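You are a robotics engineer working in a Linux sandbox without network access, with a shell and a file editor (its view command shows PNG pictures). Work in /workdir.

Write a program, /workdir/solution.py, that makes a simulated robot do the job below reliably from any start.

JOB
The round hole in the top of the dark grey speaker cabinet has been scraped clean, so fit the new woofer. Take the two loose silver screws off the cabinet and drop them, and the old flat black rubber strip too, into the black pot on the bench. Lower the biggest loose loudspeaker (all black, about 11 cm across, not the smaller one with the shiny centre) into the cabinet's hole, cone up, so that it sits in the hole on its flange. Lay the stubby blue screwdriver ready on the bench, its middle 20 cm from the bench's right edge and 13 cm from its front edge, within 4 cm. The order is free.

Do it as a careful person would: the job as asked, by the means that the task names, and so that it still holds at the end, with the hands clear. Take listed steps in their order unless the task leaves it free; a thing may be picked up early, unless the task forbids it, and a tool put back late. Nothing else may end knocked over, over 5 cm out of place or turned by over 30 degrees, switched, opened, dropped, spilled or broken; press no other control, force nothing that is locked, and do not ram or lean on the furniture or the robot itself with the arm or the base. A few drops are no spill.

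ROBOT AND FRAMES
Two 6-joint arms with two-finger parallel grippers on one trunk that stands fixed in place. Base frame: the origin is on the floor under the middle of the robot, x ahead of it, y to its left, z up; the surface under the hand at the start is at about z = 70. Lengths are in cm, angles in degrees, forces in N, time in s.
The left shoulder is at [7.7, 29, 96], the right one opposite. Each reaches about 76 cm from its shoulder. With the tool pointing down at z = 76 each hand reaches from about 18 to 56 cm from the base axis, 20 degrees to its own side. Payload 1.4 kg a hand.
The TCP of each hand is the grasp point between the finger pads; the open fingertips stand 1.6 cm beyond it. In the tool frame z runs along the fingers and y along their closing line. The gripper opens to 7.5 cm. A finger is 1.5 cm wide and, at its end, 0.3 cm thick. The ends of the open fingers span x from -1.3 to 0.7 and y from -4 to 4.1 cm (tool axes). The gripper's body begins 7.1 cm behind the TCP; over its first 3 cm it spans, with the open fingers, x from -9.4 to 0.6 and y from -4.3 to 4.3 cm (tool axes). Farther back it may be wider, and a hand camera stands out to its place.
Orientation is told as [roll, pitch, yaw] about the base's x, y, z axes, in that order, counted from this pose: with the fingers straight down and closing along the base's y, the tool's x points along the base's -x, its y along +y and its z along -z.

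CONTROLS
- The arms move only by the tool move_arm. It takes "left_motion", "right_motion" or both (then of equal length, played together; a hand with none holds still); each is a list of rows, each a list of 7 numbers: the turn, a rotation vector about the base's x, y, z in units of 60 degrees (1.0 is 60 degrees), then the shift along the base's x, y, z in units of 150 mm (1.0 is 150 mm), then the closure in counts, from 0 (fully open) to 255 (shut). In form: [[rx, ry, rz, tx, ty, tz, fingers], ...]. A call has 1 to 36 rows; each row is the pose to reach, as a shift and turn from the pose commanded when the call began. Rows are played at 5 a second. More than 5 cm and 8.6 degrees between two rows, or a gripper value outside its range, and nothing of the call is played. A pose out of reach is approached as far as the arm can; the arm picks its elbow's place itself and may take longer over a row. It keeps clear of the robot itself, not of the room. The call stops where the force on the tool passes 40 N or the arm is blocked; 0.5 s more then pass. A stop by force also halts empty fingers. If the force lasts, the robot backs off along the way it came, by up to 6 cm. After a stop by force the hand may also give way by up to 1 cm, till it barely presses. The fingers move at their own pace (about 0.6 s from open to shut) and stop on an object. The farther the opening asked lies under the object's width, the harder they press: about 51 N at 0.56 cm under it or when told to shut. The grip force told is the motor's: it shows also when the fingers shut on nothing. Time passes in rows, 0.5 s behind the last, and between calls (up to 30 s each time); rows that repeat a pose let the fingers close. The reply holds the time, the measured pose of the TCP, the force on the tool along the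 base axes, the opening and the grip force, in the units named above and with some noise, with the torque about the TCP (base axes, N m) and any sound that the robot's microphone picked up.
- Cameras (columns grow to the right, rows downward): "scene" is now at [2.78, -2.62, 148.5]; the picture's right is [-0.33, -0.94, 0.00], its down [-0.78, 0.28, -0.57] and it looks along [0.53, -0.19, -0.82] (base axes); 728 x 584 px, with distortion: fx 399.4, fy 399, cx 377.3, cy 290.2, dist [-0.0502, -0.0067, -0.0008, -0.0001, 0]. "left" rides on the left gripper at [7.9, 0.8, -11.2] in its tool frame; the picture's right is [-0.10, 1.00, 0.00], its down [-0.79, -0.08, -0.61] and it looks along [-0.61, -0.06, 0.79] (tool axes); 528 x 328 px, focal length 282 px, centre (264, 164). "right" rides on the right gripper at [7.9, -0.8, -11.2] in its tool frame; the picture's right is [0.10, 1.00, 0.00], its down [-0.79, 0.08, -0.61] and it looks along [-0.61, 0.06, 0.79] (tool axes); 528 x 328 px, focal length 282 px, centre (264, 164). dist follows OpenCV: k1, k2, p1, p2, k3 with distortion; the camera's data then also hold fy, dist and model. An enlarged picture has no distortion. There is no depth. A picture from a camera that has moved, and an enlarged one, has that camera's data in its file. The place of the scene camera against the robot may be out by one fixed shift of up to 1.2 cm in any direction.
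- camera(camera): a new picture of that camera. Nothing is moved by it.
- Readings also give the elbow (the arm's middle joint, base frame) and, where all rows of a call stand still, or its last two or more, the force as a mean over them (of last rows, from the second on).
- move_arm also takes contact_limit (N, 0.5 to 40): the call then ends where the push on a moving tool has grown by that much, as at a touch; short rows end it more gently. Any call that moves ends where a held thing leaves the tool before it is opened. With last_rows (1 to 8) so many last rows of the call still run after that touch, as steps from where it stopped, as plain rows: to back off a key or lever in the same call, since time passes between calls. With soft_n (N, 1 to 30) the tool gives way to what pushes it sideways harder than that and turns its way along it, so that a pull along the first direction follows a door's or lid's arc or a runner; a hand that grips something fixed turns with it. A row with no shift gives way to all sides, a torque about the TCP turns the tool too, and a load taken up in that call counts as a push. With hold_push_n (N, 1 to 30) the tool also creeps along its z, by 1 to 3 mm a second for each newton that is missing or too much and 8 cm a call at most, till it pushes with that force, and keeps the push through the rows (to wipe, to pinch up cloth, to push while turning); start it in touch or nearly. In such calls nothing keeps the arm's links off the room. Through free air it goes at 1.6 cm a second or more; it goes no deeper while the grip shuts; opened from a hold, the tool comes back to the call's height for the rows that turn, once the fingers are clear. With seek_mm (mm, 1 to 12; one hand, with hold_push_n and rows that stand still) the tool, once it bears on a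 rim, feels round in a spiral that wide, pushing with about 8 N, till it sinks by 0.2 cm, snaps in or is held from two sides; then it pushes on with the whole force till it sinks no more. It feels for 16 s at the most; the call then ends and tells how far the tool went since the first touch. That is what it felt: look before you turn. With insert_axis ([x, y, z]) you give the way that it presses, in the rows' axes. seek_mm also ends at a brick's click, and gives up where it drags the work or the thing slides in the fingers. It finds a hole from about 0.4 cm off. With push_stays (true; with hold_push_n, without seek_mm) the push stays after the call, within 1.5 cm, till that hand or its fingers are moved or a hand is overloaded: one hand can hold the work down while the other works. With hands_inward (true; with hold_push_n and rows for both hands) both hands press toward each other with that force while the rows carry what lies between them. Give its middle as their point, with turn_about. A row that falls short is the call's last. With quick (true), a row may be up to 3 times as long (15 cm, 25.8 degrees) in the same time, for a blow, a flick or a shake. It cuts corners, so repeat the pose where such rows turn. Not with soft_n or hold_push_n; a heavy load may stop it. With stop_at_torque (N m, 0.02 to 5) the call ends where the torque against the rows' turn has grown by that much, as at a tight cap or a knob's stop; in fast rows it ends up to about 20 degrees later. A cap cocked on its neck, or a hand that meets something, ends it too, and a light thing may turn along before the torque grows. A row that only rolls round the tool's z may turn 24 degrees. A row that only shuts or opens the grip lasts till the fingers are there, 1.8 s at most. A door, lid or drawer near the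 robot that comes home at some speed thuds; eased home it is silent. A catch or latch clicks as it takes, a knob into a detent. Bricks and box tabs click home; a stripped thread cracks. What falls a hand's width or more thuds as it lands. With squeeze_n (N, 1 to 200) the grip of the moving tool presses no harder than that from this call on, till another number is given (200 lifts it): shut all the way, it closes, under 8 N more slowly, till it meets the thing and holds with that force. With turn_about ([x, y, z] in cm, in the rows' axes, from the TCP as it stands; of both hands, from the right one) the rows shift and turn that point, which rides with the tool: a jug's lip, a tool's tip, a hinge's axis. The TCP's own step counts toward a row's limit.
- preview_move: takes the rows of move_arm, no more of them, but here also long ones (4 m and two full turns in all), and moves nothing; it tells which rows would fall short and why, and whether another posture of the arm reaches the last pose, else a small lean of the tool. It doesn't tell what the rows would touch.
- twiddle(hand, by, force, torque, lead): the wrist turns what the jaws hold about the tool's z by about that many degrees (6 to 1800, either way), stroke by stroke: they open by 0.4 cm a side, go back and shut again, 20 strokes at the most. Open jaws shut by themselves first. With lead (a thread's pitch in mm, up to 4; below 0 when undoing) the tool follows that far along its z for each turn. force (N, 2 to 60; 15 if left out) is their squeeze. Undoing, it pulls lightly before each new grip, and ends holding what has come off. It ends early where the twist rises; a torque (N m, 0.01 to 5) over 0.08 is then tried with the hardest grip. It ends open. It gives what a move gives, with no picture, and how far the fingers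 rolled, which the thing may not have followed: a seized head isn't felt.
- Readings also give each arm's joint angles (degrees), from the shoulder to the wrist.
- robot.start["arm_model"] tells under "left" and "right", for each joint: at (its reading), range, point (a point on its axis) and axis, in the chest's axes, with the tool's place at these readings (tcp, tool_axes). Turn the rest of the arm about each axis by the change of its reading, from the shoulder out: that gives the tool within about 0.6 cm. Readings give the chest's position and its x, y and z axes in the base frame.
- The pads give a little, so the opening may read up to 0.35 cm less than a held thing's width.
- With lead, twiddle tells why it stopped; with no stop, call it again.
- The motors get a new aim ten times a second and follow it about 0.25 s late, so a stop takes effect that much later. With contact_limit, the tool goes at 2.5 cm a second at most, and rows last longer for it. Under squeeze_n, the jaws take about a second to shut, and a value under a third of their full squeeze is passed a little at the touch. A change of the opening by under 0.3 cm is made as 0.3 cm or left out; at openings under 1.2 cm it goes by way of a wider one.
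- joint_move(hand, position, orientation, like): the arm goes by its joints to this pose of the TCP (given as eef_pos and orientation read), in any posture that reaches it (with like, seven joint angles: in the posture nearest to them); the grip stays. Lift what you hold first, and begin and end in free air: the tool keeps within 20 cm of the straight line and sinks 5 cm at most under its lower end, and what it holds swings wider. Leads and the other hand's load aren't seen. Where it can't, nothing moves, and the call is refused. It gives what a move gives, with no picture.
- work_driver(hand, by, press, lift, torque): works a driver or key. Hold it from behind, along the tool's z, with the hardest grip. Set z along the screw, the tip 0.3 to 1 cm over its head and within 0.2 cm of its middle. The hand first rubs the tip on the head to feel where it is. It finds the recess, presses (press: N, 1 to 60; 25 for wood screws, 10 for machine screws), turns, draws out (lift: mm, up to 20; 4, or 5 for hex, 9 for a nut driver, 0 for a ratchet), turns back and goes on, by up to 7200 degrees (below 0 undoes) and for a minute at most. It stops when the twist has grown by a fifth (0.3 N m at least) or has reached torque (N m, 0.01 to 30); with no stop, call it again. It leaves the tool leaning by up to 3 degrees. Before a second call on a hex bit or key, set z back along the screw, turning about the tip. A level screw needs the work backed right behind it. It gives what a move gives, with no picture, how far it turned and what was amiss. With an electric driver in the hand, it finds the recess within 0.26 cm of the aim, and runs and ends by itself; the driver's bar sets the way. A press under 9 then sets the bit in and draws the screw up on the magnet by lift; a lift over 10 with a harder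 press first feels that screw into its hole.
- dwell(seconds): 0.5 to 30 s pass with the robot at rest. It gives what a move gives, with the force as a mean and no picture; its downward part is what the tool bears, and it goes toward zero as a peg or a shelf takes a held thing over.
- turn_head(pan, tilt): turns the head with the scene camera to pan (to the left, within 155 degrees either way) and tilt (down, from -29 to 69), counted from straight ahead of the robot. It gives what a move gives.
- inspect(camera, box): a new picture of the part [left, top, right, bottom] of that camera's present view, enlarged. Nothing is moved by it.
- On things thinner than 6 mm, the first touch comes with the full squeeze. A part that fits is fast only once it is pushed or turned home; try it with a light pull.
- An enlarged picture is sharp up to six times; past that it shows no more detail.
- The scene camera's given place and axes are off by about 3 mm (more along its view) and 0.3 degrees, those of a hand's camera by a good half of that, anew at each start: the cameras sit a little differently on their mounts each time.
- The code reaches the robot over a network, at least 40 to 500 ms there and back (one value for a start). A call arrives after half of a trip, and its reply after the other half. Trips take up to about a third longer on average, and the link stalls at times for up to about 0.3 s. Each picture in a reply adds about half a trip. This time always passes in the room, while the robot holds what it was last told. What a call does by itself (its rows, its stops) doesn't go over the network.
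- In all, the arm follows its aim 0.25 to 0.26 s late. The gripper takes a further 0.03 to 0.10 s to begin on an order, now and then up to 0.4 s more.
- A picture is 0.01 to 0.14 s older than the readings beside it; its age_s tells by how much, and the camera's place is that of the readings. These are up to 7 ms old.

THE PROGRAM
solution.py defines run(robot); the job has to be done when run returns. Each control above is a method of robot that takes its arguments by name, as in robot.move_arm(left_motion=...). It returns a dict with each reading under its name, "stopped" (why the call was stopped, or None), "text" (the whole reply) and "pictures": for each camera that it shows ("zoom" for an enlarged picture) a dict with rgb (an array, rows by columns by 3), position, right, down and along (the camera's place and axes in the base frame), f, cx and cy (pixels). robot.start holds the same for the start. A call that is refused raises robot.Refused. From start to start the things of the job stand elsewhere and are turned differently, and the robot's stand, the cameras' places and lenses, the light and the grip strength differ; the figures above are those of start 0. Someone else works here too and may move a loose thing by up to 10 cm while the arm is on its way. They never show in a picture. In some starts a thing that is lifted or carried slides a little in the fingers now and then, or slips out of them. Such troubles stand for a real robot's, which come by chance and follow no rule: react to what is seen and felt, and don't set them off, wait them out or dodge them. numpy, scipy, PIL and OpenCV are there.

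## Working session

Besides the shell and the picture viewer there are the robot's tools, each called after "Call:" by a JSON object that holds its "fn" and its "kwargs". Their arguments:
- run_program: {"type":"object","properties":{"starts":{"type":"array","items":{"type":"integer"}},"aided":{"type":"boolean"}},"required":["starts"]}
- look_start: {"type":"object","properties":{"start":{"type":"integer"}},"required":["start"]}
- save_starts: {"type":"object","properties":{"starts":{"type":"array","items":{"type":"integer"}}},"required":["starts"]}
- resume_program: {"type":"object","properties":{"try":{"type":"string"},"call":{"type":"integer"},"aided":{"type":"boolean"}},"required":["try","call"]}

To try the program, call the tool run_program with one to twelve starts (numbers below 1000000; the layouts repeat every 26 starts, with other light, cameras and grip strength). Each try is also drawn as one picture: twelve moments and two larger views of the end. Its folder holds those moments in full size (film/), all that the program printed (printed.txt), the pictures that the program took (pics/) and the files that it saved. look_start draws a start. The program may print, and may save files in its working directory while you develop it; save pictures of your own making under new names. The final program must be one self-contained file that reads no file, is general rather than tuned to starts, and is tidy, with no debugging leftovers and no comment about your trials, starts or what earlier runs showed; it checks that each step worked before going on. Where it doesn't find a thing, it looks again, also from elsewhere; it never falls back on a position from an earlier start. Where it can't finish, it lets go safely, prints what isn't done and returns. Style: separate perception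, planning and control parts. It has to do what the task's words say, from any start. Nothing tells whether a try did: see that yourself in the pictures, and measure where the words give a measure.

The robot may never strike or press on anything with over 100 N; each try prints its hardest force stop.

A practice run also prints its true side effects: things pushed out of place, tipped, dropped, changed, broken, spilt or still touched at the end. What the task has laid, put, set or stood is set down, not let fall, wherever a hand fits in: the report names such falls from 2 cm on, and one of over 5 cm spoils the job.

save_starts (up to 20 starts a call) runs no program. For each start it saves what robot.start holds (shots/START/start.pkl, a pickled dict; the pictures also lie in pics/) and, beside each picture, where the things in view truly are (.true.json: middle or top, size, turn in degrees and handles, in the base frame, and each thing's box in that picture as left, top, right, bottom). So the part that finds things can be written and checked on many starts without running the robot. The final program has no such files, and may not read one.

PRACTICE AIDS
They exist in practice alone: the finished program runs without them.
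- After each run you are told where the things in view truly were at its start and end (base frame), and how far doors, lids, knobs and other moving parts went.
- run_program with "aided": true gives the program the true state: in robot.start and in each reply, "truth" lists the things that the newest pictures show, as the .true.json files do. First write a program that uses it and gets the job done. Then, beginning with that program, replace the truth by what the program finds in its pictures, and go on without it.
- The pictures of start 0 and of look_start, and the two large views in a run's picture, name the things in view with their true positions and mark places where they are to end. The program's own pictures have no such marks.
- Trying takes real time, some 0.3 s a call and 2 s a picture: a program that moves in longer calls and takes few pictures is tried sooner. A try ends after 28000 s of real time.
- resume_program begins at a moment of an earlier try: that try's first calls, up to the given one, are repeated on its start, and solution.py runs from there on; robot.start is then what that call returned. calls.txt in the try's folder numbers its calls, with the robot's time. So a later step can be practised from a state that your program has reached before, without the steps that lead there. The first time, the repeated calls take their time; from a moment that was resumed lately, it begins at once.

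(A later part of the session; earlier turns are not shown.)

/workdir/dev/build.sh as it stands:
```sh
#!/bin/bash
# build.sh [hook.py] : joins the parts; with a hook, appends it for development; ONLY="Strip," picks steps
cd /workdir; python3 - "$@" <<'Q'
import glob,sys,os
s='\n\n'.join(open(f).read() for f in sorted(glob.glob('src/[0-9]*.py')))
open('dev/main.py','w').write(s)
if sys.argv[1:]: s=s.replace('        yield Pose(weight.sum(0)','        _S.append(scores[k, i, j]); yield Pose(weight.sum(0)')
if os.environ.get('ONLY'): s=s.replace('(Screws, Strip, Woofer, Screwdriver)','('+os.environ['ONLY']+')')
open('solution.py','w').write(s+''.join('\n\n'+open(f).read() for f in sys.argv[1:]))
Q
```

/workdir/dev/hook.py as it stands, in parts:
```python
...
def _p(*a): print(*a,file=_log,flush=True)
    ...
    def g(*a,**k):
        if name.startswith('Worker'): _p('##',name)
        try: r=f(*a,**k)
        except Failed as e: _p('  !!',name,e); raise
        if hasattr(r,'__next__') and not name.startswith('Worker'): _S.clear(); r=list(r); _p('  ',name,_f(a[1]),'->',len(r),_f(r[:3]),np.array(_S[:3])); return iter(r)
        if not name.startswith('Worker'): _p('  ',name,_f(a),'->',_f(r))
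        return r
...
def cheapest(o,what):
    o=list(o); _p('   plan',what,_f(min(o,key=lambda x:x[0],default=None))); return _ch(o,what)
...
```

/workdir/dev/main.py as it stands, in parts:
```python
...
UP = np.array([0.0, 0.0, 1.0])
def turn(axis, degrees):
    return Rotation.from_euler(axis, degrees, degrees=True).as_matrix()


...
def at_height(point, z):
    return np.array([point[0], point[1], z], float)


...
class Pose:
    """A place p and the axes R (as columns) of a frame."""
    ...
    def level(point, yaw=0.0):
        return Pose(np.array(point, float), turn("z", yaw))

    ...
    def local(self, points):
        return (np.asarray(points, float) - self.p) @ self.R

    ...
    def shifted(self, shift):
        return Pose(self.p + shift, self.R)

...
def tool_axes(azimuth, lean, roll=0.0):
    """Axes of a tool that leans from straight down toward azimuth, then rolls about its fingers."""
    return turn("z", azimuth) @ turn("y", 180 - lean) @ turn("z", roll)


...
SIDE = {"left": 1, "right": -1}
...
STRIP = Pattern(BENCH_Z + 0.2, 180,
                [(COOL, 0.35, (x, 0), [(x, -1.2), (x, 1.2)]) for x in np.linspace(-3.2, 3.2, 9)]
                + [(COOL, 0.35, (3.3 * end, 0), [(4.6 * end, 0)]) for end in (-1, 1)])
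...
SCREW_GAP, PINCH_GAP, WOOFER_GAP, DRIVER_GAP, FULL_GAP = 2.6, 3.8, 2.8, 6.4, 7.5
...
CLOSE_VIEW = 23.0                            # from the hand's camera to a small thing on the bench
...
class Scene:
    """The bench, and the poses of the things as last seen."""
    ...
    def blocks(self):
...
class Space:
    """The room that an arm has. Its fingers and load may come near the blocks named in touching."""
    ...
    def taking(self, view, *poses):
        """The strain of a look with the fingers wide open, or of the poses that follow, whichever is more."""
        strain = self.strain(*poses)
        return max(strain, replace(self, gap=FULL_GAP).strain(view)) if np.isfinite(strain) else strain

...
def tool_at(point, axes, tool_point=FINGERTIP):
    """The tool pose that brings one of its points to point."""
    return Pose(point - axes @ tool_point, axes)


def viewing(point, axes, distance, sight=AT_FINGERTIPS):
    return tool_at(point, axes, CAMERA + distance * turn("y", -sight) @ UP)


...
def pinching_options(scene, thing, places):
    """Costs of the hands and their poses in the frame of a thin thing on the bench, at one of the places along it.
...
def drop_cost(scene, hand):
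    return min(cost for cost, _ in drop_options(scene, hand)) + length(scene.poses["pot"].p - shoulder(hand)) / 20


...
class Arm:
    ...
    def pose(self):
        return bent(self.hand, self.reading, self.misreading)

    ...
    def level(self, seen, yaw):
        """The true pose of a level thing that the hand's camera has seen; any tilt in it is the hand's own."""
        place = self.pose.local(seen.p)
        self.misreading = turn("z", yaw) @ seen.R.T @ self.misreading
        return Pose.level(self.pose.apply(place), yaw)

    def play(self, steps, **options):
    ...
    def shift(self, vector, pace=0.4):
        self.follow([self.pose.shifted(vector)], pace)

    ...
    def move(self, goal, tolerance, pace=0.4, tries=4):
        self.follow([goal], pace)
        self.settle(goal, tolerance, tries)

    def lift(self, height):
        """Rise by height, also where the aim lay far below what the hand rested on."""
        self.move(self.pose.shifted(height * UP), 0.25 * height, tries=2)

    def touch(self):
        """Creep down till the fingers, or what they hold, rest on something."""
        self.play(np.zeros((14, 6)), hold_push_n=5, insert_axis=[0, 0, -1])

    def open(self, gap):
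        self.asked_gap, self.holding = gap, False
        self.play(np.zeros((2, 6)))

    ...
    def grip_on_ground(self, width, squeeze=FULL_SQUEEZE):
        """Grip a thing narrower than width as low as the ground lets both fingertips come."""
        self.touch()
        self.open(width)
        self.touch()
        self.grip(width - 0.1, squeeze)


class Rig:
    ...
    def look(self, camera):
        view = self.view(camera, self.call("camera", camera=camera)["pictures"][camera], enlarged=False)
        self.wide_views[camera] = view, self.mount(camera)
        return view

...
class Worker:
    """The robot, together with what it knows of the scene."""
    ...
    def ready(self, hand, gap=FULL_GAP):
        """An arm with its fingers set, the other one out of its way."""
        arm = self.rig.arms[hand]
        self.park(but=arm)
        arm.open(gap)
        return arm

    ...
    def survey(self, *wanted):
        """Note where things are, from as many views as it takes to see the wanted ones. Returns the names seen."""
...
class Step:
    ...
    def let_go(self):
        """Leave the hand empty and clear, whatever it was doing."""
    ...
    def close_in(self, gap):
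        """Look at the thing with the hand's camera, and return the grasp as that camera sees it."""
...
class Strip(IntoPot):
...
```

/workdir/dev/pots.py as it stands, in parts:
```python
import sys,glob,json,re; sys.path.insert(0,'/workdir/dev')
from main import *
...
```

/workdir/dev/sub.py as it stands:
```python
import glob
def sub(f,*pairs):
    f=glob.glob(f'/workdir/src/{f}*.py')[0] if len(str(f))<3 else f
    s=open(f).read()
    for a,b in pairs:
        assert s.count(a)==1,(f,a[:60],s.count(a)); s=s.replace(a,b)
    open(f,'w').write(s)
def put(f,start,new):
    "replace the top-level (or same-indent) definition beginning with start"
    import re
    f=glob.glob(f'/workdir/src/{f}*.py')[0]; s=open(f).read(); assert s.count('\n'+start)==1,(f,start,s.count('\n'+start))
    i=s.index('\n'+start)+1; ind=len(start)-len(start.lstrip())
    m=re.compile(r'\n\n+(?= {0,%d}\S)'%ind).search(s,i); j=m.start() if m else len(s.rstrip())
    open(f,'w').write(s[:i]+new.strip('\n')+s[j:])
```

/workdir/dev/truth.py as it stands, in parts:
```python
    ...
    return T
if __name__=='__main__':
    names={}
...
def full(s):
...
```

```bash
cd /workdir && cat > dev/x13.py <<'Q'
_CFG=list(product((0,15,30),(10,30),(5,12,30)))
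def run(robot):
    w=Worker(robot); s=Strip(w); w.survey('pot','strip'); sc=w.scene
    for skew,lean,sq in _CFG:
        _n[0]=0
        def opts():
            thing=sc.poses['strip']
            for hand,end,sk,le in product(SIDE,(0,180),{skew,-skew},(-lean,lean)):
                grip=tool_at(np.zeros(3),tool_axes(end+sk,le)); g=thing@grip
                yield Space(hand,sc.blocks(),PINCH_GAP,('bench',)).taking(viewing(thing.p,g.R,CLOSE_VIEW),g)+(hand=='right')*3+(le>0),(hand,grip,le)
        try: hand,s.grip,le=cheapest(opts(),'x')
        except Failed: continue
        arm=s.arm=w.ready(hand)
        try:
            try: g=s.close_in(PINCH_GAP)
            except Failed: w.survey('strip'); continue
            sc.poses['strip']=Pose.level(at_height(s.origin.p,sc.poses['strip'].p[2]),s.origin.yaw)
            arm.move(g.shifted(2*UP),.3); arm.grip_on_ground(1.8,sq); gap=arm.gap; P=arm.pose; arm.lift(6); arm.shift(3*UP,1); arm.move(P.shifted(.5*UP),.4,tries=1)
            _p('RES',skew,le,sq,'ok',gap,arm.gap); arm.open(2.5); arm.lift(5)
        except Failed as e:
            _p('RES',skew,le,sq,'BAD',str(e)[:90].replace('the left arm was stopped: stopped in ','')); arm.holding=False; s.let_go()
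Q
bash dev/build.sh dev/hook.py dev/x13.py
```

```text
(no output)
```

Call:
{"fn": "run_program", "kwargs": {"starts": [414,418,422,142,149,412], "aided": true}}

```text
start 414: the program ran to its end; ended at 513 s after 228 calls; force stops 0; side effects: none; picture: runs/064_start414/film.png
truly, at the start (base frame, cm): black rubber strip middle [42.7, 17.8, 70.1], turned 160.0 degrees; new four-inch woofer middle [31.9, 4.8, 72.4], turned -168.0 degrees; stubby screwdriver middle [47.2, -14.9, 71.6], turned -82.0 degrees; repair bench top top [61.5, 39.8, 70.0], turned -90.0 degrees; low black pot middle [51.8, 29.0, 74.3], turned 171.0 degrees; iron socket switch middle [27.2, -5.0, 61.1], turned to -12.0 degrees (shut -12.0, open 12.0); right bench drawer middle [42.5, 23.0, 59.7], slid to 0.0 (shut 0.0, open 28.0); pink repair ticket middle [59.0, 1.2, 70.1], its own corners [[60.1, 4.8, 70.0], [55.3, 1.2, 70.0], [57.9, -2.4, 70.0], [62.7, 1.1, 70.0]], 100% lying open
truly, at the end (base frame, cm): black rubber strip middle [48.9, 21.3, 70.1], turned -98.0 degrees; new four-inch woofer middle [31.9, 4.8, 72.4], turned -168.0 degrees; round woofer hole top [68.8, -3.7, 82.3], turned -54.0 degrees; stubby screwdriver middle [47.2, -14.9, 71.6], turned -82.0 degrees; low black pot middle [51.7, 29.2, 74.3], turned 169.0 degrees; right bench drawer middle [42.5, 23.0, 59.7], slid to 0.0 (shut 0.0, open 28.0); three-inch woofer middle [69.9, 29.4, 76.7], turned -78.0 degrees; pink repair ticket middle [59.0, 1.2, 70.1], its own corners [[60.1, 4.8, 70.0], [55.3, 1.2, 70.0], [57.9, -2.4, 70.0], [62.7, 1.1, 70.0]], 100% lying open; square speaker box middle [70.5, 30.3, 72.6], turned -90.0 degrees; black speaker wire middle [70.9, 10.8,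 72.4]; red speaker wire middle [70.9, 10.4, 72.3]; radio volume knob middle [64.1, 46.0, 80.6], turned to 0.0 degrees (shut 0.0, open 270.0); small transformer middle [76.8, 34.2, 76.3], turned -132.0 degrees; radio tuning knob middle [64.1, 48.3, 80.6], turned to 0.0 degrees (shut 0.0, open 270.0); subwoofer cabinet middle [70.7, -2.3, 80.8], turned -54.0 degrees; radio tone knob middle [64.1, 50.6, 80.6], turned to 0.0 degrees (shut 0.0, open 270.0)
truly, parts that move: iron socket switch turns from -12 (shut) to 12 (open) degrees: -12 at the start, -12 to -12 on the way, -12 at the end; right bench drawer slides from 0 (shut) to 280 (open) mm: 0 at the start, 0 to 0 on the way, 0 at the end; radio volume knob turns from 0 (shut) to 270 (open) degrees: 0 at the start, 0 to 0 on the way, 0 at the end; radio tuning knob turns from 0 (shut) to 270 (open) degrees: 0 at the start, 0 to 0 on the way, 0 at the end; radio tone knob turns from 0 (shut) to 270 (open) degrees: 0 at the start, 0 to 0 on the way, 0 at the end

start 418: the program ran to its end; ended at 905 s after 368 calls; force stops 1, the hardest at 40 N; side effects: rubber strip on the floor; picture: runs/064_start418/film.png
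truly, at the start (base frame, cm): black rubber strip middle [31.9, -1.7, 70.1], turned 88.0 degrees; black pot top [52.3, -16.0, 70.4], turned 13.0 degrees; new four-inch woofer middle [27.7, -22.8, 72.4], turned 159.0 degrees; round woofer hole top [42.5, -47.7, 82.3], turned -99.0 degrees; stubby screwdriver middle [19.1, -38.5, 71.6], turned -93.0 degrees; repair bench top top [68.1, -11.8, 70.0], turned -135.0 degrees; subwoofer cabinet middle [44.8, -48.1, 80.8], turned -99.0 degrees; pink repair ticket middle [39.0, -37.3, 70.1], its own corners [[42.4, -35.6, 70.0], [36.4, -34.6, 70.0], [35.7, -39.1, 70.0], [41.6, -40.0, 70.0]], 100% lying open; red speaker wire middle [54.0, -39.2, 72.3]; black speaker wire middle [54.3, -38.9, 72.4]; low black pot middle [52.3, -16.0, 74.3], turned 13.0 degrees; black flat screwdriver middle [39.4, -64.3, 72.9], turned -128.0 degrees; terminal tag middle [62.3, -24.5, 75.1], turned -85.0 degrees; short cream wire middle [64.3, -28.9, 75.1], turned -135.0 degrees
truly, at the end (base frame, cm): black rubber strip middle [21.6, 33.4, 0.1], turned 2.0 degrees; new four-inch woofer middle [27.7, -22.8, 72.4], turned 159.0 degrees; round woofer hole top [42.5, -47.7, 82.3], turned -99.0 degrees; stubby screwdriver middle [19.1, -38.5, 71.6], turned -93.0 degrees; repair bench top top [68.1, -11.8, 70.0], turned -135.0 degrees; subwoofer cabinet middle [44.8, -48.1, 80.8], turned -99.0 degrees; black flat screwdriver middle [39.4, -64.3, 72.9], turned -128.0 degrees; pink repair ticket middle [39.0, -37.3, 70.1], its own corners [[42.4, -35.6, 70.0], [36.4, -34.6, 70.0], [35.7, -39.1, 70.0], [41.6, -40.0, 70.0]], 100% lying open
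truly, parts that move: right bench drawer slides from 0 (shut) to 280 (open) mm: 0 at the start, 0 to 0 on the way, 0 at the end; iron socket switch turns from -12 (shut) to 12 (open) degrees: -12 at the start, -12 to -12 on the way, -12 at the end

start 422: the program ran to its end; ended at 596 s after 231 calls; force stops 0; side effects: none; picture: runs/064_start422/film.png
truly, at the start (base frame, cm): black rubber strip middle [28.2, 12.8, 70.1], turned -51.0 degrees; black pot top [47.7, 26.8, 70.4], turned 158.0 degrees; new four-inch woofer middle [38.5, 9.6, 72.4], turned 93.0 degrees; stubby screwdriver middle [48.9, -8.8, 71.6], turned -50.0 degrees; repair bench top top [61.5, 44.8, 70.0], turned -90.0 degrees; low black pot middle [47.7, 26.8, 74.3], turned 158.0 degrees; iron socket switch middle [27.2, 0.0, 61.1], turned to -12.0 degrees (shut -12.0, open 12.0); right bench drawer middle [42.5, 28.0, 59.7], slid to 0.0 (shut 0.0, open 28.0); terminal tag middle [66.4, 31.8, 75.1], turned -40.0 degrees; pink repair ticket middle [59.0, 6.2, 70.1], its own corners [[60.1, 9.8, 70.0], [55.3, 6.2, 70.0], [57.9, 2.6, 70.0], [62.8, 6.1, 70.0]], 100% lying open; amplifier board middle [65.6, 39.7, 76.6], turned -90.0 degrees
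truly, at the end (base frame, cm): black rubber strip middle [29.8, 18.1, 70.1], turned -43.0 degrees; new four-inch woofer middle [42.8, 5.1, 72.4], turned 99.0 degrees; round woofer hole top [68.8, 1.3, 82.3], turned -54.0 degrees; stubby screwdriver middle [48.9, -8.8, 71.6], turned -50.0 degrees; repair bench top top [61.5, 44.8, 70.0], turned -90.0 degrees; low black pot middle [47.7, 26.8, 74.3], turned 158.0 degrees; right bench drawer middle [42.5, 28.0, 59.7], slid to 0.0 (shut 0.0, open 28.0); iron socket switch middle [27.2, 0.0, 61.1], turned to -12.0 degrees (shut -12.0, open 12.0); pink repair ticket middle [59.0, 6.2, 70.1], its own corners [[60.1, 9.8, 70.0], [55.3, 6.2, 70.0], [57.9, 2.6, 70.0], [62.8, 6.1, 70.0]], 100% lying open; black speaker wire middle [70.9, 15.8, 72.4]; amplifier board middle [65.6, 39.7, 76.6], turned -90.0 degrees; red speaker wire middle [70.9, 15.4, 72.3]; three-inch woofer middle [69.9, 34.4, 76.7], turned -78.0 degrees; square speaker box middle [70.5, 35.3, 72.6], turned -90.0 degrees; subwoofer cabinet middle [70.7, 2.7, 80.8], turned -54.0 degrees
truly, parts that move: iron socket switch turns from -12 (shut) to 12 (open) degrees: -12 at the start, -12 to -12 on the way, -12 at the end; right bench drawer slides from 0 (shut) to 280 (open) mm: 0 at the start, 0 to 0 on the way, 0 at the end; radio volume knob turns from 0 (shut) to 270 (open) degrees: 0 at the start, 0 to 0 on the way, 0 at the end

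start 142: the program ran to its end; ended at 646 s after 263 calls; force stops 1, the hardest at 40 N; side effects: none; picture: runs/064_start142/film.png
truly, at the start (base frame, cm): black rubber strip middle [33.9, 19.9, 70.1], turned 128.0 degrees; new four-inch woofer middle [45.3, 0.0, 72.4], turned 92.0 degrees; round woofer hole top [68.8, -8.7, 82.3], turned -54.0 degrees; stubby screwdriver middle [46.7, -21.1, 71.6], turned -169.0 degrees; repair bench top top [61.5, 34.8, 70.0], turned -90.0 degrees; low black pot middle [51.0, 19.1, 74.3], turned 17.0 degrees; iron socket switch middle [27.2, -10.0, 61.1], turned to -12.0 degrees (shut -12.0, open 12.0); pink repair ticket middle [59.0, -3.8, 70.1], its own corners [[60.1, -0.2, 70.0], [55.3, -3.8, 70.0], [57.9, -7.4, 70.0], [62.7, -3.9, 70.0]], 100% lying open
truly, at the end (base frame, cm): black rubber strip middle [30.3, 16.7, 70.1], turned 99.0 degrees; black pot top [51.0, 19.1, 70.4], turned 17.0 degrees; new four-inch woofer middle [45.3, 0.0, 72.4], turned 92.0 degrees; round woofer hole top [68.8, -8.7, 82.3], turned -54.0 degrees; stubby screwdriver middle [46.7, -21.1, 71.6], turned -169.0 degrees; repair bench top top [61.5, 34.8, 70.0], turned -90.0 degrees; low black pot middle [51.0, 19.1, 74.3], turned 17.0 degrees; right bench drawer middle [42.5, 18.0, 59.7], slid to 0.0 (shut 0.0, open 28.0); iron socket switch middle [27.2, -10.0, 61.1], turned to -12.0 degrees (shut -12.0, open 12.0); pink repair ticket middle [59.0, -3.8, 70.1], its own corners [[60.1, -0.2, 70.0], [55.3, -3.8, 70.0], [57.9, -7.4, 70.0], [62.7, -3.9, 70.0]], 100% lying open; amplifier board middle [65.6, 29.7, 76.6], turned -90.0 degrees; three-inch woofer middle [69.9, 24.4, 76.7], turned -78.0 degrees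; radio volume knob middle [64.1, 41.0, 80.6], turned to 0.0 degrees (shut 0.0, open 270.0); square speaker box middle [70.5, 25.3, 72.6], turned -90.0 degrees; radio tuning knob middle [64.1, 43.3, 80.6], turned to 0.0 degrees (shut 0.0, open 270.0); black speaker wire middle [70.9, 5.8, 72.4]
truly, parts that move: iron socket switch turns from -12 (shut) to 12 (open) degrees: -12 at the start, -12 to -12 on the way, -12 at the end; right bench drawer slides from 0 (shut) to 280 (open) mm: 0 at the start, 0 to 0 on the way, 0 at the end; radio volume knob turns from 0 (shut) to 270 (open) degrees: 0 at the start, 0 to 0 on the way, 0 at the end; radio tuning knob turns from 0 (shut) to 270 (open) degrees: 0 at the start, 0 to 0 on the way, 0 at the end; radio tone knob turns from 0 (shut) to 270 (open) degrees: 0 at the start, 0 to 0 on the way, 0 at the end; left bench drawer slides from 0 (shut) to 280 (open) mm: 0 at the start, 0 to 0 on the way, 0 at the end

start 149: the program ran to its end; ended at 540 s after 246 calls; force stops 0; side effects: none; picture: runs/064_start149/film.png
truly, at the start (base frame, cm): black rubber strip middle [37.5, 22.0, 70.1], turned 170.0 degrees; new four-inch woofer middle [34.9, 3.4, 72.4], turned 104.0 degrees; round woofer hole top [68.8, -3.7, 82.3], turned -54.0 degrees; stubby screwdriver middle [44.1, -11.8, 71.6], turned 157.0 degrees; low black pot middle [50.6, 25.3, 74.3], turned -59.0 degrees; iron socket switch middle [27.2, -5.0, 61.1], turned to -12.0 degrees (shut -12.0, open 12.0); right bench drawer middle [42.5, 23.0, 59.7], slid to 0.0 (shut 0.0, open 28.0); pink repair ticket middle [59.0, 1.2, 70.1], its own corners [[60.1, 4.8, 70.0], [55.3, 1.2, 70.0], [57.9, -2.4, 70.0], [62.7, 1.1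, 70.0]], 100% lying open
truly, at the end (base frame, cm): black rubber strip middle [41.3, 20.0, 70.1], turned 68.0 degrees; new four-inch woofer middle [34.9, 3.4, 72.4], turned 104.0 degrees; round woofer hole top [68.8, -3.7, 82.3], turned -54.0 degrees; stubby screwdriver middle [44.1, -11.8, 71.6], turned 157.0 degrees; repair bench top top [61.5, 39.8, 70.0], turned -90.0 degrees; low black pot middle [52.7, 24.3, 74.3], turned -55.0 degrees; right bench drawer middle [42.5, 23.0, 59.7], slid to 0.0 (shut 0.0, open 28.0); pink repair ticket middle [59.0, 1.2, 70.1], its own corners [[60.1, 4.8, 70.0], [55.3, 1.2, 70.0], [57.9, -2.4, 70.0], [62.7, 1.1, 70.0]], 100% lying open; amplifier board middle [65.6, 34.7, 76.6], turned -90.0 degrees; three-inch woofer middle [69.9, 29.4, 76.7], turned -78.0 degrees; black speaker wire middle [70.9, 10.8, 72.4]; red speaker wire middle [70.9, 10.4, 72.3]; square speaker box middle [70.5, 30.3, 72.6], turned -90.0 degrees; iron socket switch middle [27.2, -5.0, 61.1], turned to -12.0 degrees (shut -12.0, open 12.0); subwoofer cabinet middle [70.7, -2.3, 80.8], turned -54.0 degrees; small transformer middle [76.8, 34.2, 76.3], turned -132.0 degrees
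truly, parts that move: iron socket switch turns from -12 (shut) to 12 (open) degrees: -12 at the start, -12 to -12 on the way, -12 at the end; right bench drawer slides from 0 (shut) to 280 (open) mm: 0 at the start, 0 to 0 on the way, 0 at the end; radio volume knob turns from 0 (shut) to 270 (open) degrees: 0 at the start, 0 to 0 on the way, 0 at the end; radio tuning knob turns from 0 (shut) to 270 (open) degrees: 0 at the start, 0 to 0 on the way, 0 at the end; radio tone knob turns from 0 (shut) to 270 (open) degrees: 0 at the start, 0 to 0 on the way, 0 at the end

start 412: the program ran to its end; ended at 469 s after 183 calls; force stops 0; side effects: none; picture: runs/064_start412/film.png
truly, at the start (base frame, cm): black rubber strip middle [38.1, 24.4, 70.1], turned -167.0 degrees; new four-inch woofer middle [32.0, -8.0, 72.4], turned -152.0 degrees; round woofer hole top [68.8, -8.7, 82.3], turned -54.0 degrees; stubby screwdriver middle [47.1, -17.6, 71.6], turned 162.0 degrees; repair bench top top [61.5, 34.8, 70.0], turned -90.0 degrees; iron socket switch middle [27.2, -10.0, 61.1], turned to -12.0 degrees (shut -12.0, open 12.0); low black pot middle [53.3, 22.3, 74.3], turned -138.0 degrees; pink repair ticket middle [59.0, -3.8, 70.1], its own corners [[60.1, -0.2, 70.0], [55.3, -3.8, 70.0], [57.9, -7.4, 70.0], [62.7, -3.9, 70.0]], 100% lying open
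truly, at the end (base frame, cm): black rubber strip middle [35.7, 29.8, 70.1], turned -100.0 degrees; new four-inch woofer middle [32.0, -8.0, 72.4], turned -152.0 degrees; round woofer hole top [68.8, -8.7, 82.3], turned -54.0 degrees; stubby screwdriver middle [47.1, -17.6, 71.6], turned 162.0 degrees; repair bench top top [61.5, 34.8, 70.0], turned -90.0 degrees; low black pot middle [53.3, 22.3, 74.3], turned -137.0 degrees; right bench drawer middle [42.5, 18.0, 59.7], slid to 0.0 (shut 0.0, open 28.0); amplifier board middle [65.6, 29.7, 76.6], turned -90.0 degrees; radio volume knob middle [64.1, 41.0, 80.6], turned to 0.0 degrees (shut 0.0, open 270.0); radio tuning knob middle [64.1, 43.3, 80.6], turned to 0.0 degrees (shut 0.0, open 270.0); radio tone knob middle [64.1, 45.6, 80.6], turned to 0.0 degrees (shut 0.0, open 270.0); three-inch woofer middle [69.9, 24.4, 76.7], turned -78.0 degrees; square speaker box middle [70.5, 25.3, 72.6], turned -90.0 degrees; left bench drawer middle [42.5, 62.0, 59.7], slid to 0.0 (shut 0.0, open 28.0); portable radio middle [66.5, 49.5, 75.6], turned -90.0 degrees; pink repair ticket middle [59.0, -3.8, 70.1], its own corners [[60.1, -0.2, 70.0], [55.3, -3.8, 70.0], [57.9, -7.4, 70.0], [62.7, -3.9, 70.0]], 100% lying open
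truly, parts that move: iron socket switch turns from -12 (shut) to 12 (open) degrees: -12 at the start, -12 to -12 on the way, -12 at the end; right bench drawer slides from 0 (shut) to 280 (open) mm: 0 at the start, 0 to 0 on the way, 0 at the end; radio volume knob turns from 0 (shut) to 270 (open) degrees: 0 at the start, 0 to 0 on the way, 0 at the end; radio tuning knob turns from 0 (shut) to 270 (open) degrees: 0 at the start, 0 to 0 on the way, 0 at the end; radio tone knob turns from 0 (shut) to 270 (open) degrees: 0 at the start, 0 to 0 on the way, 0 at the end; left bench drawer slides from 0 (shut) to 280 (open) mm: 0 at the start, 0 to 0 on the way, 0 at the end; radio mode slider slides from 0 (shut) to 12 (open) mm: 0 at the start, 0 to 0 on the way, 0 at the end
```

```bash
cd /workdir && cat > dev/res.py <<'Q'
import glob,sys,collections
R=[]
for f in sorted(glob.glob(f'/workdir/runs/{sys.argv[1]}_*/log.txt')):
    r=[l.split() for l in open(f) if l.startswith('RES')]; R+=r
    print(f.split('/')[-2][-3:],len(r),'; '.join(' '.join(x[1:4])+' '+('force' if 'force' in x else 'left' if 'held' in x else 'slip' if 'slipped' in x else 'empty') for x in r if x[4]=='BAD'))
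for ks in ((1,),(2,),(3,),(1,3)):
    D=collections.defaultdict(list)
    for r in R: D[tuple(float(r[k]) for k in ks)].append(r[4]=='ok')
    print({' '.join(f'{x:g}' for x in a):f'{sum(v)}/{len(v)}' for a,v in sorted(D.items())})
for q in sorted({r[3] for r in R}): g=sorted(float(r[6]) for r in R if r[3]==q and r[4]=='ok'); print(q,g[:3],g[len(g)//2],g[-2:])
Q
python3 dev/res.py 064
```

```text
142 18 15 -30 5 slip; 30 -30 5 slip; 30 30 12 slip; 30 30 30 force
149 18 0 10 5 empty; 0 30 30 slip; 15 -10 12 slip; 15 30 5 slip; 15 30 12 slip; 30 -10 5 slip; 30 30 5 empty; 30 -30 12 slip; 30 30 30 left
412 13 30 -10 30 empty; 30 -30 5 empty; 30 -30 12 slip; 30 -30 30 empty
414 15 0 30 12 slip; 30 -30 5 slip; 30 30 12 slip; 30 -30 30 left
418 18 0 30 5 empty; 0 30 30 force; 15 -10 12 empty; 15 -10 30 left; 15 -30 5 empty; 30 -10 5 empty; 30 -10 30 empty; 30 -30 5 empty; 30 -30 12 empty; 30 -30 30 empty
422 14 0 10 30 slip; 15 10 5 slip; 30 -10 5 slip; 30 -10 30 empty; 30 30 12 empty; 30 -30 30 empty
{'0': '25/31', '15': '21/29', '30': '13/36'}
{'-30': '7/20', '-10': '26/35', '10': '13/16', '30': '13/25'}
{'5': '20/34', '12': '21/31', '30': '18/31'}
{'0 5': '9/11', '0 12': '9/10', '0 30': '7/10', '15 5': '7/11', '15 12': '6/9', '15 30': '8/9', '30 5': '4/12', '30 12': '6/12', '30 30': '3/12'}
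12 [1.06, 1.15, 1.15] 1.18 [1.22, 1.27]
30 [1.11, 1.11, 1.11] 1.15 [1.19, 1.19]
5 [0.1, 1.15, 1.16] 1.2 [1.25, 1.29]
```

```bash
cd /workdir && grep -E "^RES|TRUE black rubber" runs/064_start418/log.txt | cut -c1-70 | sed 's/ *TRUE black rubber strip//' | tr '\n' '|'; echo; for s in 142 149 414 422; do grep -B4 -E "^RES (0|15) .*BAD" runs/064_start$s/log.txt | sed -E 's/.*\] . ([0-9]+r) \[(.*)\] -> \[.* ([0-9.]+) *\] (az\S+) F (.*\]) gap (\S+).*/\1 z\3 g\6/' | tr '\n' '|'; echo; done
```

```text
RES 0 -10 5 ok 1.2 1.19| [31.8, -1.8, 70.1] 88.0 0|RES 0 -10 12 ok 1.16 1.16| [31.3, -1.8, 70.1] 89.0 0|RES 0 -10 30 ok 1.16 1.16| [31.1, -1.8, 70.1] 90.0 0|RES 0 30 5 BAD the fingers shut to 1.9 cm|RES 0 30 12 ok 1.07 1.06| [31.3, -1.8, 70.1] 93.0 0|RES 0 30 30 BAD row 1 (left hand): the force on the tool passed its l|RES 15 -10 5 ok 1.19 1.19| [30.5, -1.6, 70.1] 78.0 0|RES 15 -10 12 BAD the fingers shut to 3.26 cm|RES 15 -10 30 BAD row 4 (left hand): the held thing left the tool; the| [30.2, -1.5, 70.1] 72.0 0|RES 15 -30 5 BAD the fingers shut to 2.01 cm|RES 15 -30 12 ok 1.17 1.16| [29.2, -1.6, 70.1] 57.0 0|RES 15 -30 30 ok 1.59 1.14| [28.5, -2.2, 70.1] 38.0 0|RES 30 -10 5 BAD the fingers shut to 1.86 cm| [28.4, -1.9, 70.1] 35.0 0|RES 30 -10 12 ok 1.45 1.17| [21.6, 33.4, 0.1] 2.0 0|RES 30 -10 30 BAD can't find the strip|RES 30 -30 5 BAD the fingers shut to 0.0 cm|RES 30 -30 12 BAD can't find the strip|RES 30 -30 30 BAD can't find the strip|
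2r z71.81 g1.81|14r z71.8 g1.82|5r z71.79 g1.25|9r z76.6 g0.0|RES 15 -30 5 BAD it slipped out of the fingers|
14r z72.47 g3.79|2r z72.29 g1.81|14r z72.09 g1.81|5r z72.09 g0.0|RES 0 10 5 BAD the fingers shut to 0.0 cm|--|2r z72.44 g1.9|14r z72.42 g1.9|5r z72.42 g1.2|9r z77.7 g0.0|RES 0 30 30 BAD it slipped out of the fingers|--|2r z71.37 g1.86|14r z71.29 g1.86|5r z71.3 g1.44|9r z73.31 g0.0|RES 15 -10 12 BAD it slipped out of the fingers|--|2r z72.33 g1.82|14r z72.29 g1.81|5r z72.35 g1.48|9r z74.65 g0.0|RES 15 30 5 BAD it slipped out of the fingers|--|2r z72.37 g1.81|14r z72.34 g1.82|5r z72.36 g1.44|9r z74.64 g0.0|RES 15 30 12 BAD it slipped out of the fingers|
2r z71.79 g1.8|14r z71.76 g1.8|5r z71.73 g1.16|9r z76.77 g0.0|RES 0 30 12 BAD it slipped out of the fingers|
2r z72.25 g1.8|14r z72.2 g1.8|5r z72.22 g1.18|9r z75.35 g0.0|RES 0 10 30 BAD it slipped out of the fingers|--|14r z72.21 g1.7|5r z72.21 g1.23|9r z74.94 g1.23|5r z77.49 g0.0|RES 15 10 5 BAD it slipped out of the fingers|
```

```bash
cd /workdir && cat > dev/t_pinch.py <<'Q'
import sys; sys.path.insert(0,'/workdir/dev')
from main import *
from truth import full
from multiprocessing import Pool
def scene_of(s):
    F=full(s); sc=Scene(); sc.bench.yaw=F['yaw']
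    sc.poses['cabinet']=Pose.level(F['hole'],36+F['yaw']); sc.poses['pot']=Pose.level(at_height(F['pot'][0],78.5))
    if F['woofer']: sc.poses['woofer']=Pose.level(at_height(F['woofer'][0],74.8),F['woofer'][1]+45)
    if F['driver']: sc.poses['screwdriver']=Pose.level(*F['driver'])
    return sc,F
def opts(scene,thing):
    for hand in SIDE:
        dropping, space = drop_cost(scene, hand), Space(hand, scene.blocks(), PINCH_GAP, ("bench",))
        for end, skew, lean, along in product((0, 180), (-30,-15,0,15,30), range(-30, 31, 10), (-2,0,2)):
            grasp = thing @ tool_at(np.array([along, 0, 0]), tool_axes(end + skew, lean))
            strain = space.taking(viewing(thing.p, grasp.R, CLOSE_VIEW), grasp)
            yield dropping+strain+abs(along),hand[0],skew,lean,along,round(float(strain),1)
def one(s):
    sc,F=scene_of(s); st=F['strip'] or {7:(np.array([22.7,11.7,70.1]),-10)}.get(s)
    if not st: return f'{s} ?'
    t=Pose.level(at_height(st[0],STRIP.z),st[1]); out=f'{s}'
    for k in range(2):
        O=list(opts(sc,t))
        if k==0: out+=f" old {min((o for o in O if abs(o[2])!=15),key=lambda o:o[0]+abs(o[3]+10)/20+abs(o[2])/12)[1:]}"
        out+=f" {'new' if k==0 else 'noW'} {min(O,key=lambda o:o[0]+((o[3]+5)/15)**2+(o[2]/9)**2)[1:]}"; sc.poses.pop('woofer',0)
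    return out.replace("'",'').replace(',','')
if __name__=='__main__': print('\n'.join(Pool().map(one,range(26))))
Q
bash dev/build.sh; python3 dev/t_pinch.py
```

```text
multiprocessing.pool.RemoteTraceback: 
"""
Traceback (most recent call last):
  File "/workdir/dev/t_pinch.py", line 19, in one
    sc,F=scene_of(s); st=F['strip'] or {7:(np.array([22.7,11.7,70.1]),-10)}.get(s)
         ~~~~~~~~^^^
  File "/workdir/dev/t_pinch.py", line 7, in scene_of
    sc.poses['cabinet']=Pose.level(F['hole'],36+F['yaw']); sc.poses['pot']=Pose.level(at_height(F['pot'][0],78.5))
                                                                                                ~~~~~~~~^^^
TypeError: 'NoneType' object is not subscriptable
"""

The above exception was the direct cause of the following exception:

Traceback (most recent call last):
  File "/workdir/dev/t_pinch.py", line 27, in <module>
    if __name__=='__main__': print('\n'.join(Pool().map(one,range(26))))
                                             ~~~~~~~~~~^^^^^^^^^^^^^^^
TypeError: 'NoneType' object is not subscriptable
```

```bash
cd /workdir && python3 - <<'Q'
import sys; sys.path.insert(0,'dev')
from sub import sub
sub('dev/t_pinch.py',("    sc,F=scene_of(s);","    if not full(s)['pot']: return f'{s} nopot'\n    sc,F=scene_of(s);"))
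Q
python3 dev/t_pinch.py
```

```text
0 old (l 0 0 0 2.2) new (l 0 0 0 2.2) noW (l 0 0 0 2.2)
1 old (l 0 -20 0 2.3) new (l 0 -20 0 2.3) noW (l 0 -20 0 2.3)
2 old (r 0 -10 0 1.9) new (r 0 -10 0 1.9) noW (r 0 -10 0 1.9)
3 old (l 0 -10 0 2.7) new (l 0 -10 0 2.7) noW (l 0 -10 0 2.7)
4 old (l 0 -10 0 1.9) new (l 0 -10 0 1.9) noW (l 0 -10 0 1.9)
5 old (l 0 -10 0 1.9) new (l 0 -10 0 1.9) noW (l 0 -10 0 1.9)
6 old (l -30 30 0 2.4) new (l 0 0 -2 4.5) noW (l 0 -10 0 1.9)
7 old (l -30 -10 2 5.2) new (l -15 -30 0 3.4) noW (l -15 -30 0 3.4)
8 old (l 0 -10 0 2.2) new (l 0 0 0 2.1) noW (l 0 0 0 2.1)
9 old (l 0 -10 0 3.4) new (l 0 -10 0 3.4) noW (l 0 -10 0 3.1)
10 old (l 0 -10 0 2.2) new (l 0 0 0 1.9) noW (l 0 0 0 1.9)
11 old (l 0 -30 0 3.5) new (l 0 -20 2 3.2) noW (l 0 -20 2 3.2)
12 old (l 0 -10 0 2.2) new (l 0 0 0 2.1) noW (l 0 0 0 2.1)
13 old (l 0 -10 0 2.3) new (l 0 -10 0 2.3) noW (l 0 -10 0 1.9)
14 old (l 0 -10 0 1.9) new (l 0 -10 0 1.9) noW (l 0 -10 0 1.9)
15 old (l 0 0 0 1.9) new (l 0 0 0 1.9) noW (l 0 -10 0 1.9)
16 old (l 0 20 0 2.1) new (l 0 10 0 3.4) noW (l 0 10 0 3.4)
17 old (l 0 20 0 2.2) new (l 0 10 0 3.8) noW (l 0 10 0 3.8)
18 old (l 0 -20 0 2.3) new (l 0 -10 0 2.9) noW (l 0 -10 0 2.9)
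19 old (l 0 20 0 2.4) new (l 0 10 0 3.7) noW (l 0 10 0 3.7)
20 old (l 0 -10 0 3.5) new (l 0 0 0 3.1) noW (l 0 -10 0 1.9)
21 old (l 0 -10 0 1.9) new (l 0 -10 0 1.9) noW (l 0 -10 0 1.9)
22 nopot
23 old (l 0 -10 0 1.9) new (l 0 -10 0 1.9) noW (l 0 -10 0 1.9)
24 old (l 0 -10 0 2.0) new (l 0 0 0 1.9) noW (l 0 0 0 1.9)
25 old (l 0 -10 0 2.1) new (l 0 -10 0 2.1) noW (l 0 -10 0 2.1)
```

```bash
cd /workdir && cat > dev/x13.py <<'Q'
_CFG=[(c,12) for c in (0,4,-4,0,7,-7,0,4,-4,0,2,-2)]
def run(robot):
    w=Worker(robot); s=Strip(w); w.survey('pot','strip'); sc=w.scene
    hand,grip=cheapest(pinching_options(sc,sc.poses['strip'],(0,)),'x')
    for cant,sq in _CFG:
        _n[0]=0
        s.grip=tool_at(np.zeros(3),grip.R@turn('x',cant)); arm=s.arm=w.ready(hand); d=np.zeros(3); f=0
        try:
            try: g=s.close_in(PINCH_GAP)
            except Failed: w.survey('strip'); continue
            sc.poses['strip']=Pose.level(at_height(s.origin.p,sc.poses['strip'].p[2]),s.origin.yaw)
            arm.move(g.shifted(2*UP),.3); arm.touch(); B=arm.pose; arm.open(1.8); arm.touch(); d=B.local(arm.pose.p); w.rig.look(hand)
            arm.grip(1.7,sq); gap=arm.gap; P=arm.pose; arm.lift(6); arm.shift(3*UP,1); arm.move(P.shifted(1*UP),.4,tries=1)
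            _p('RES',cant,'ok',gap,arm.gap,d[1:]); arm.open(2.5); arm.lift(5)
        except Failed as e:
            _p('RES',cant,'BAD',str(e)[-22:],d[1:]); arm.holding=False; s.let_go()
        arm.play(np.zeros((1,6)),squeeze_n=200)
Q
bash dev/build.sh dev/hook.py dev/x13.py
```

```text
(no output)
```

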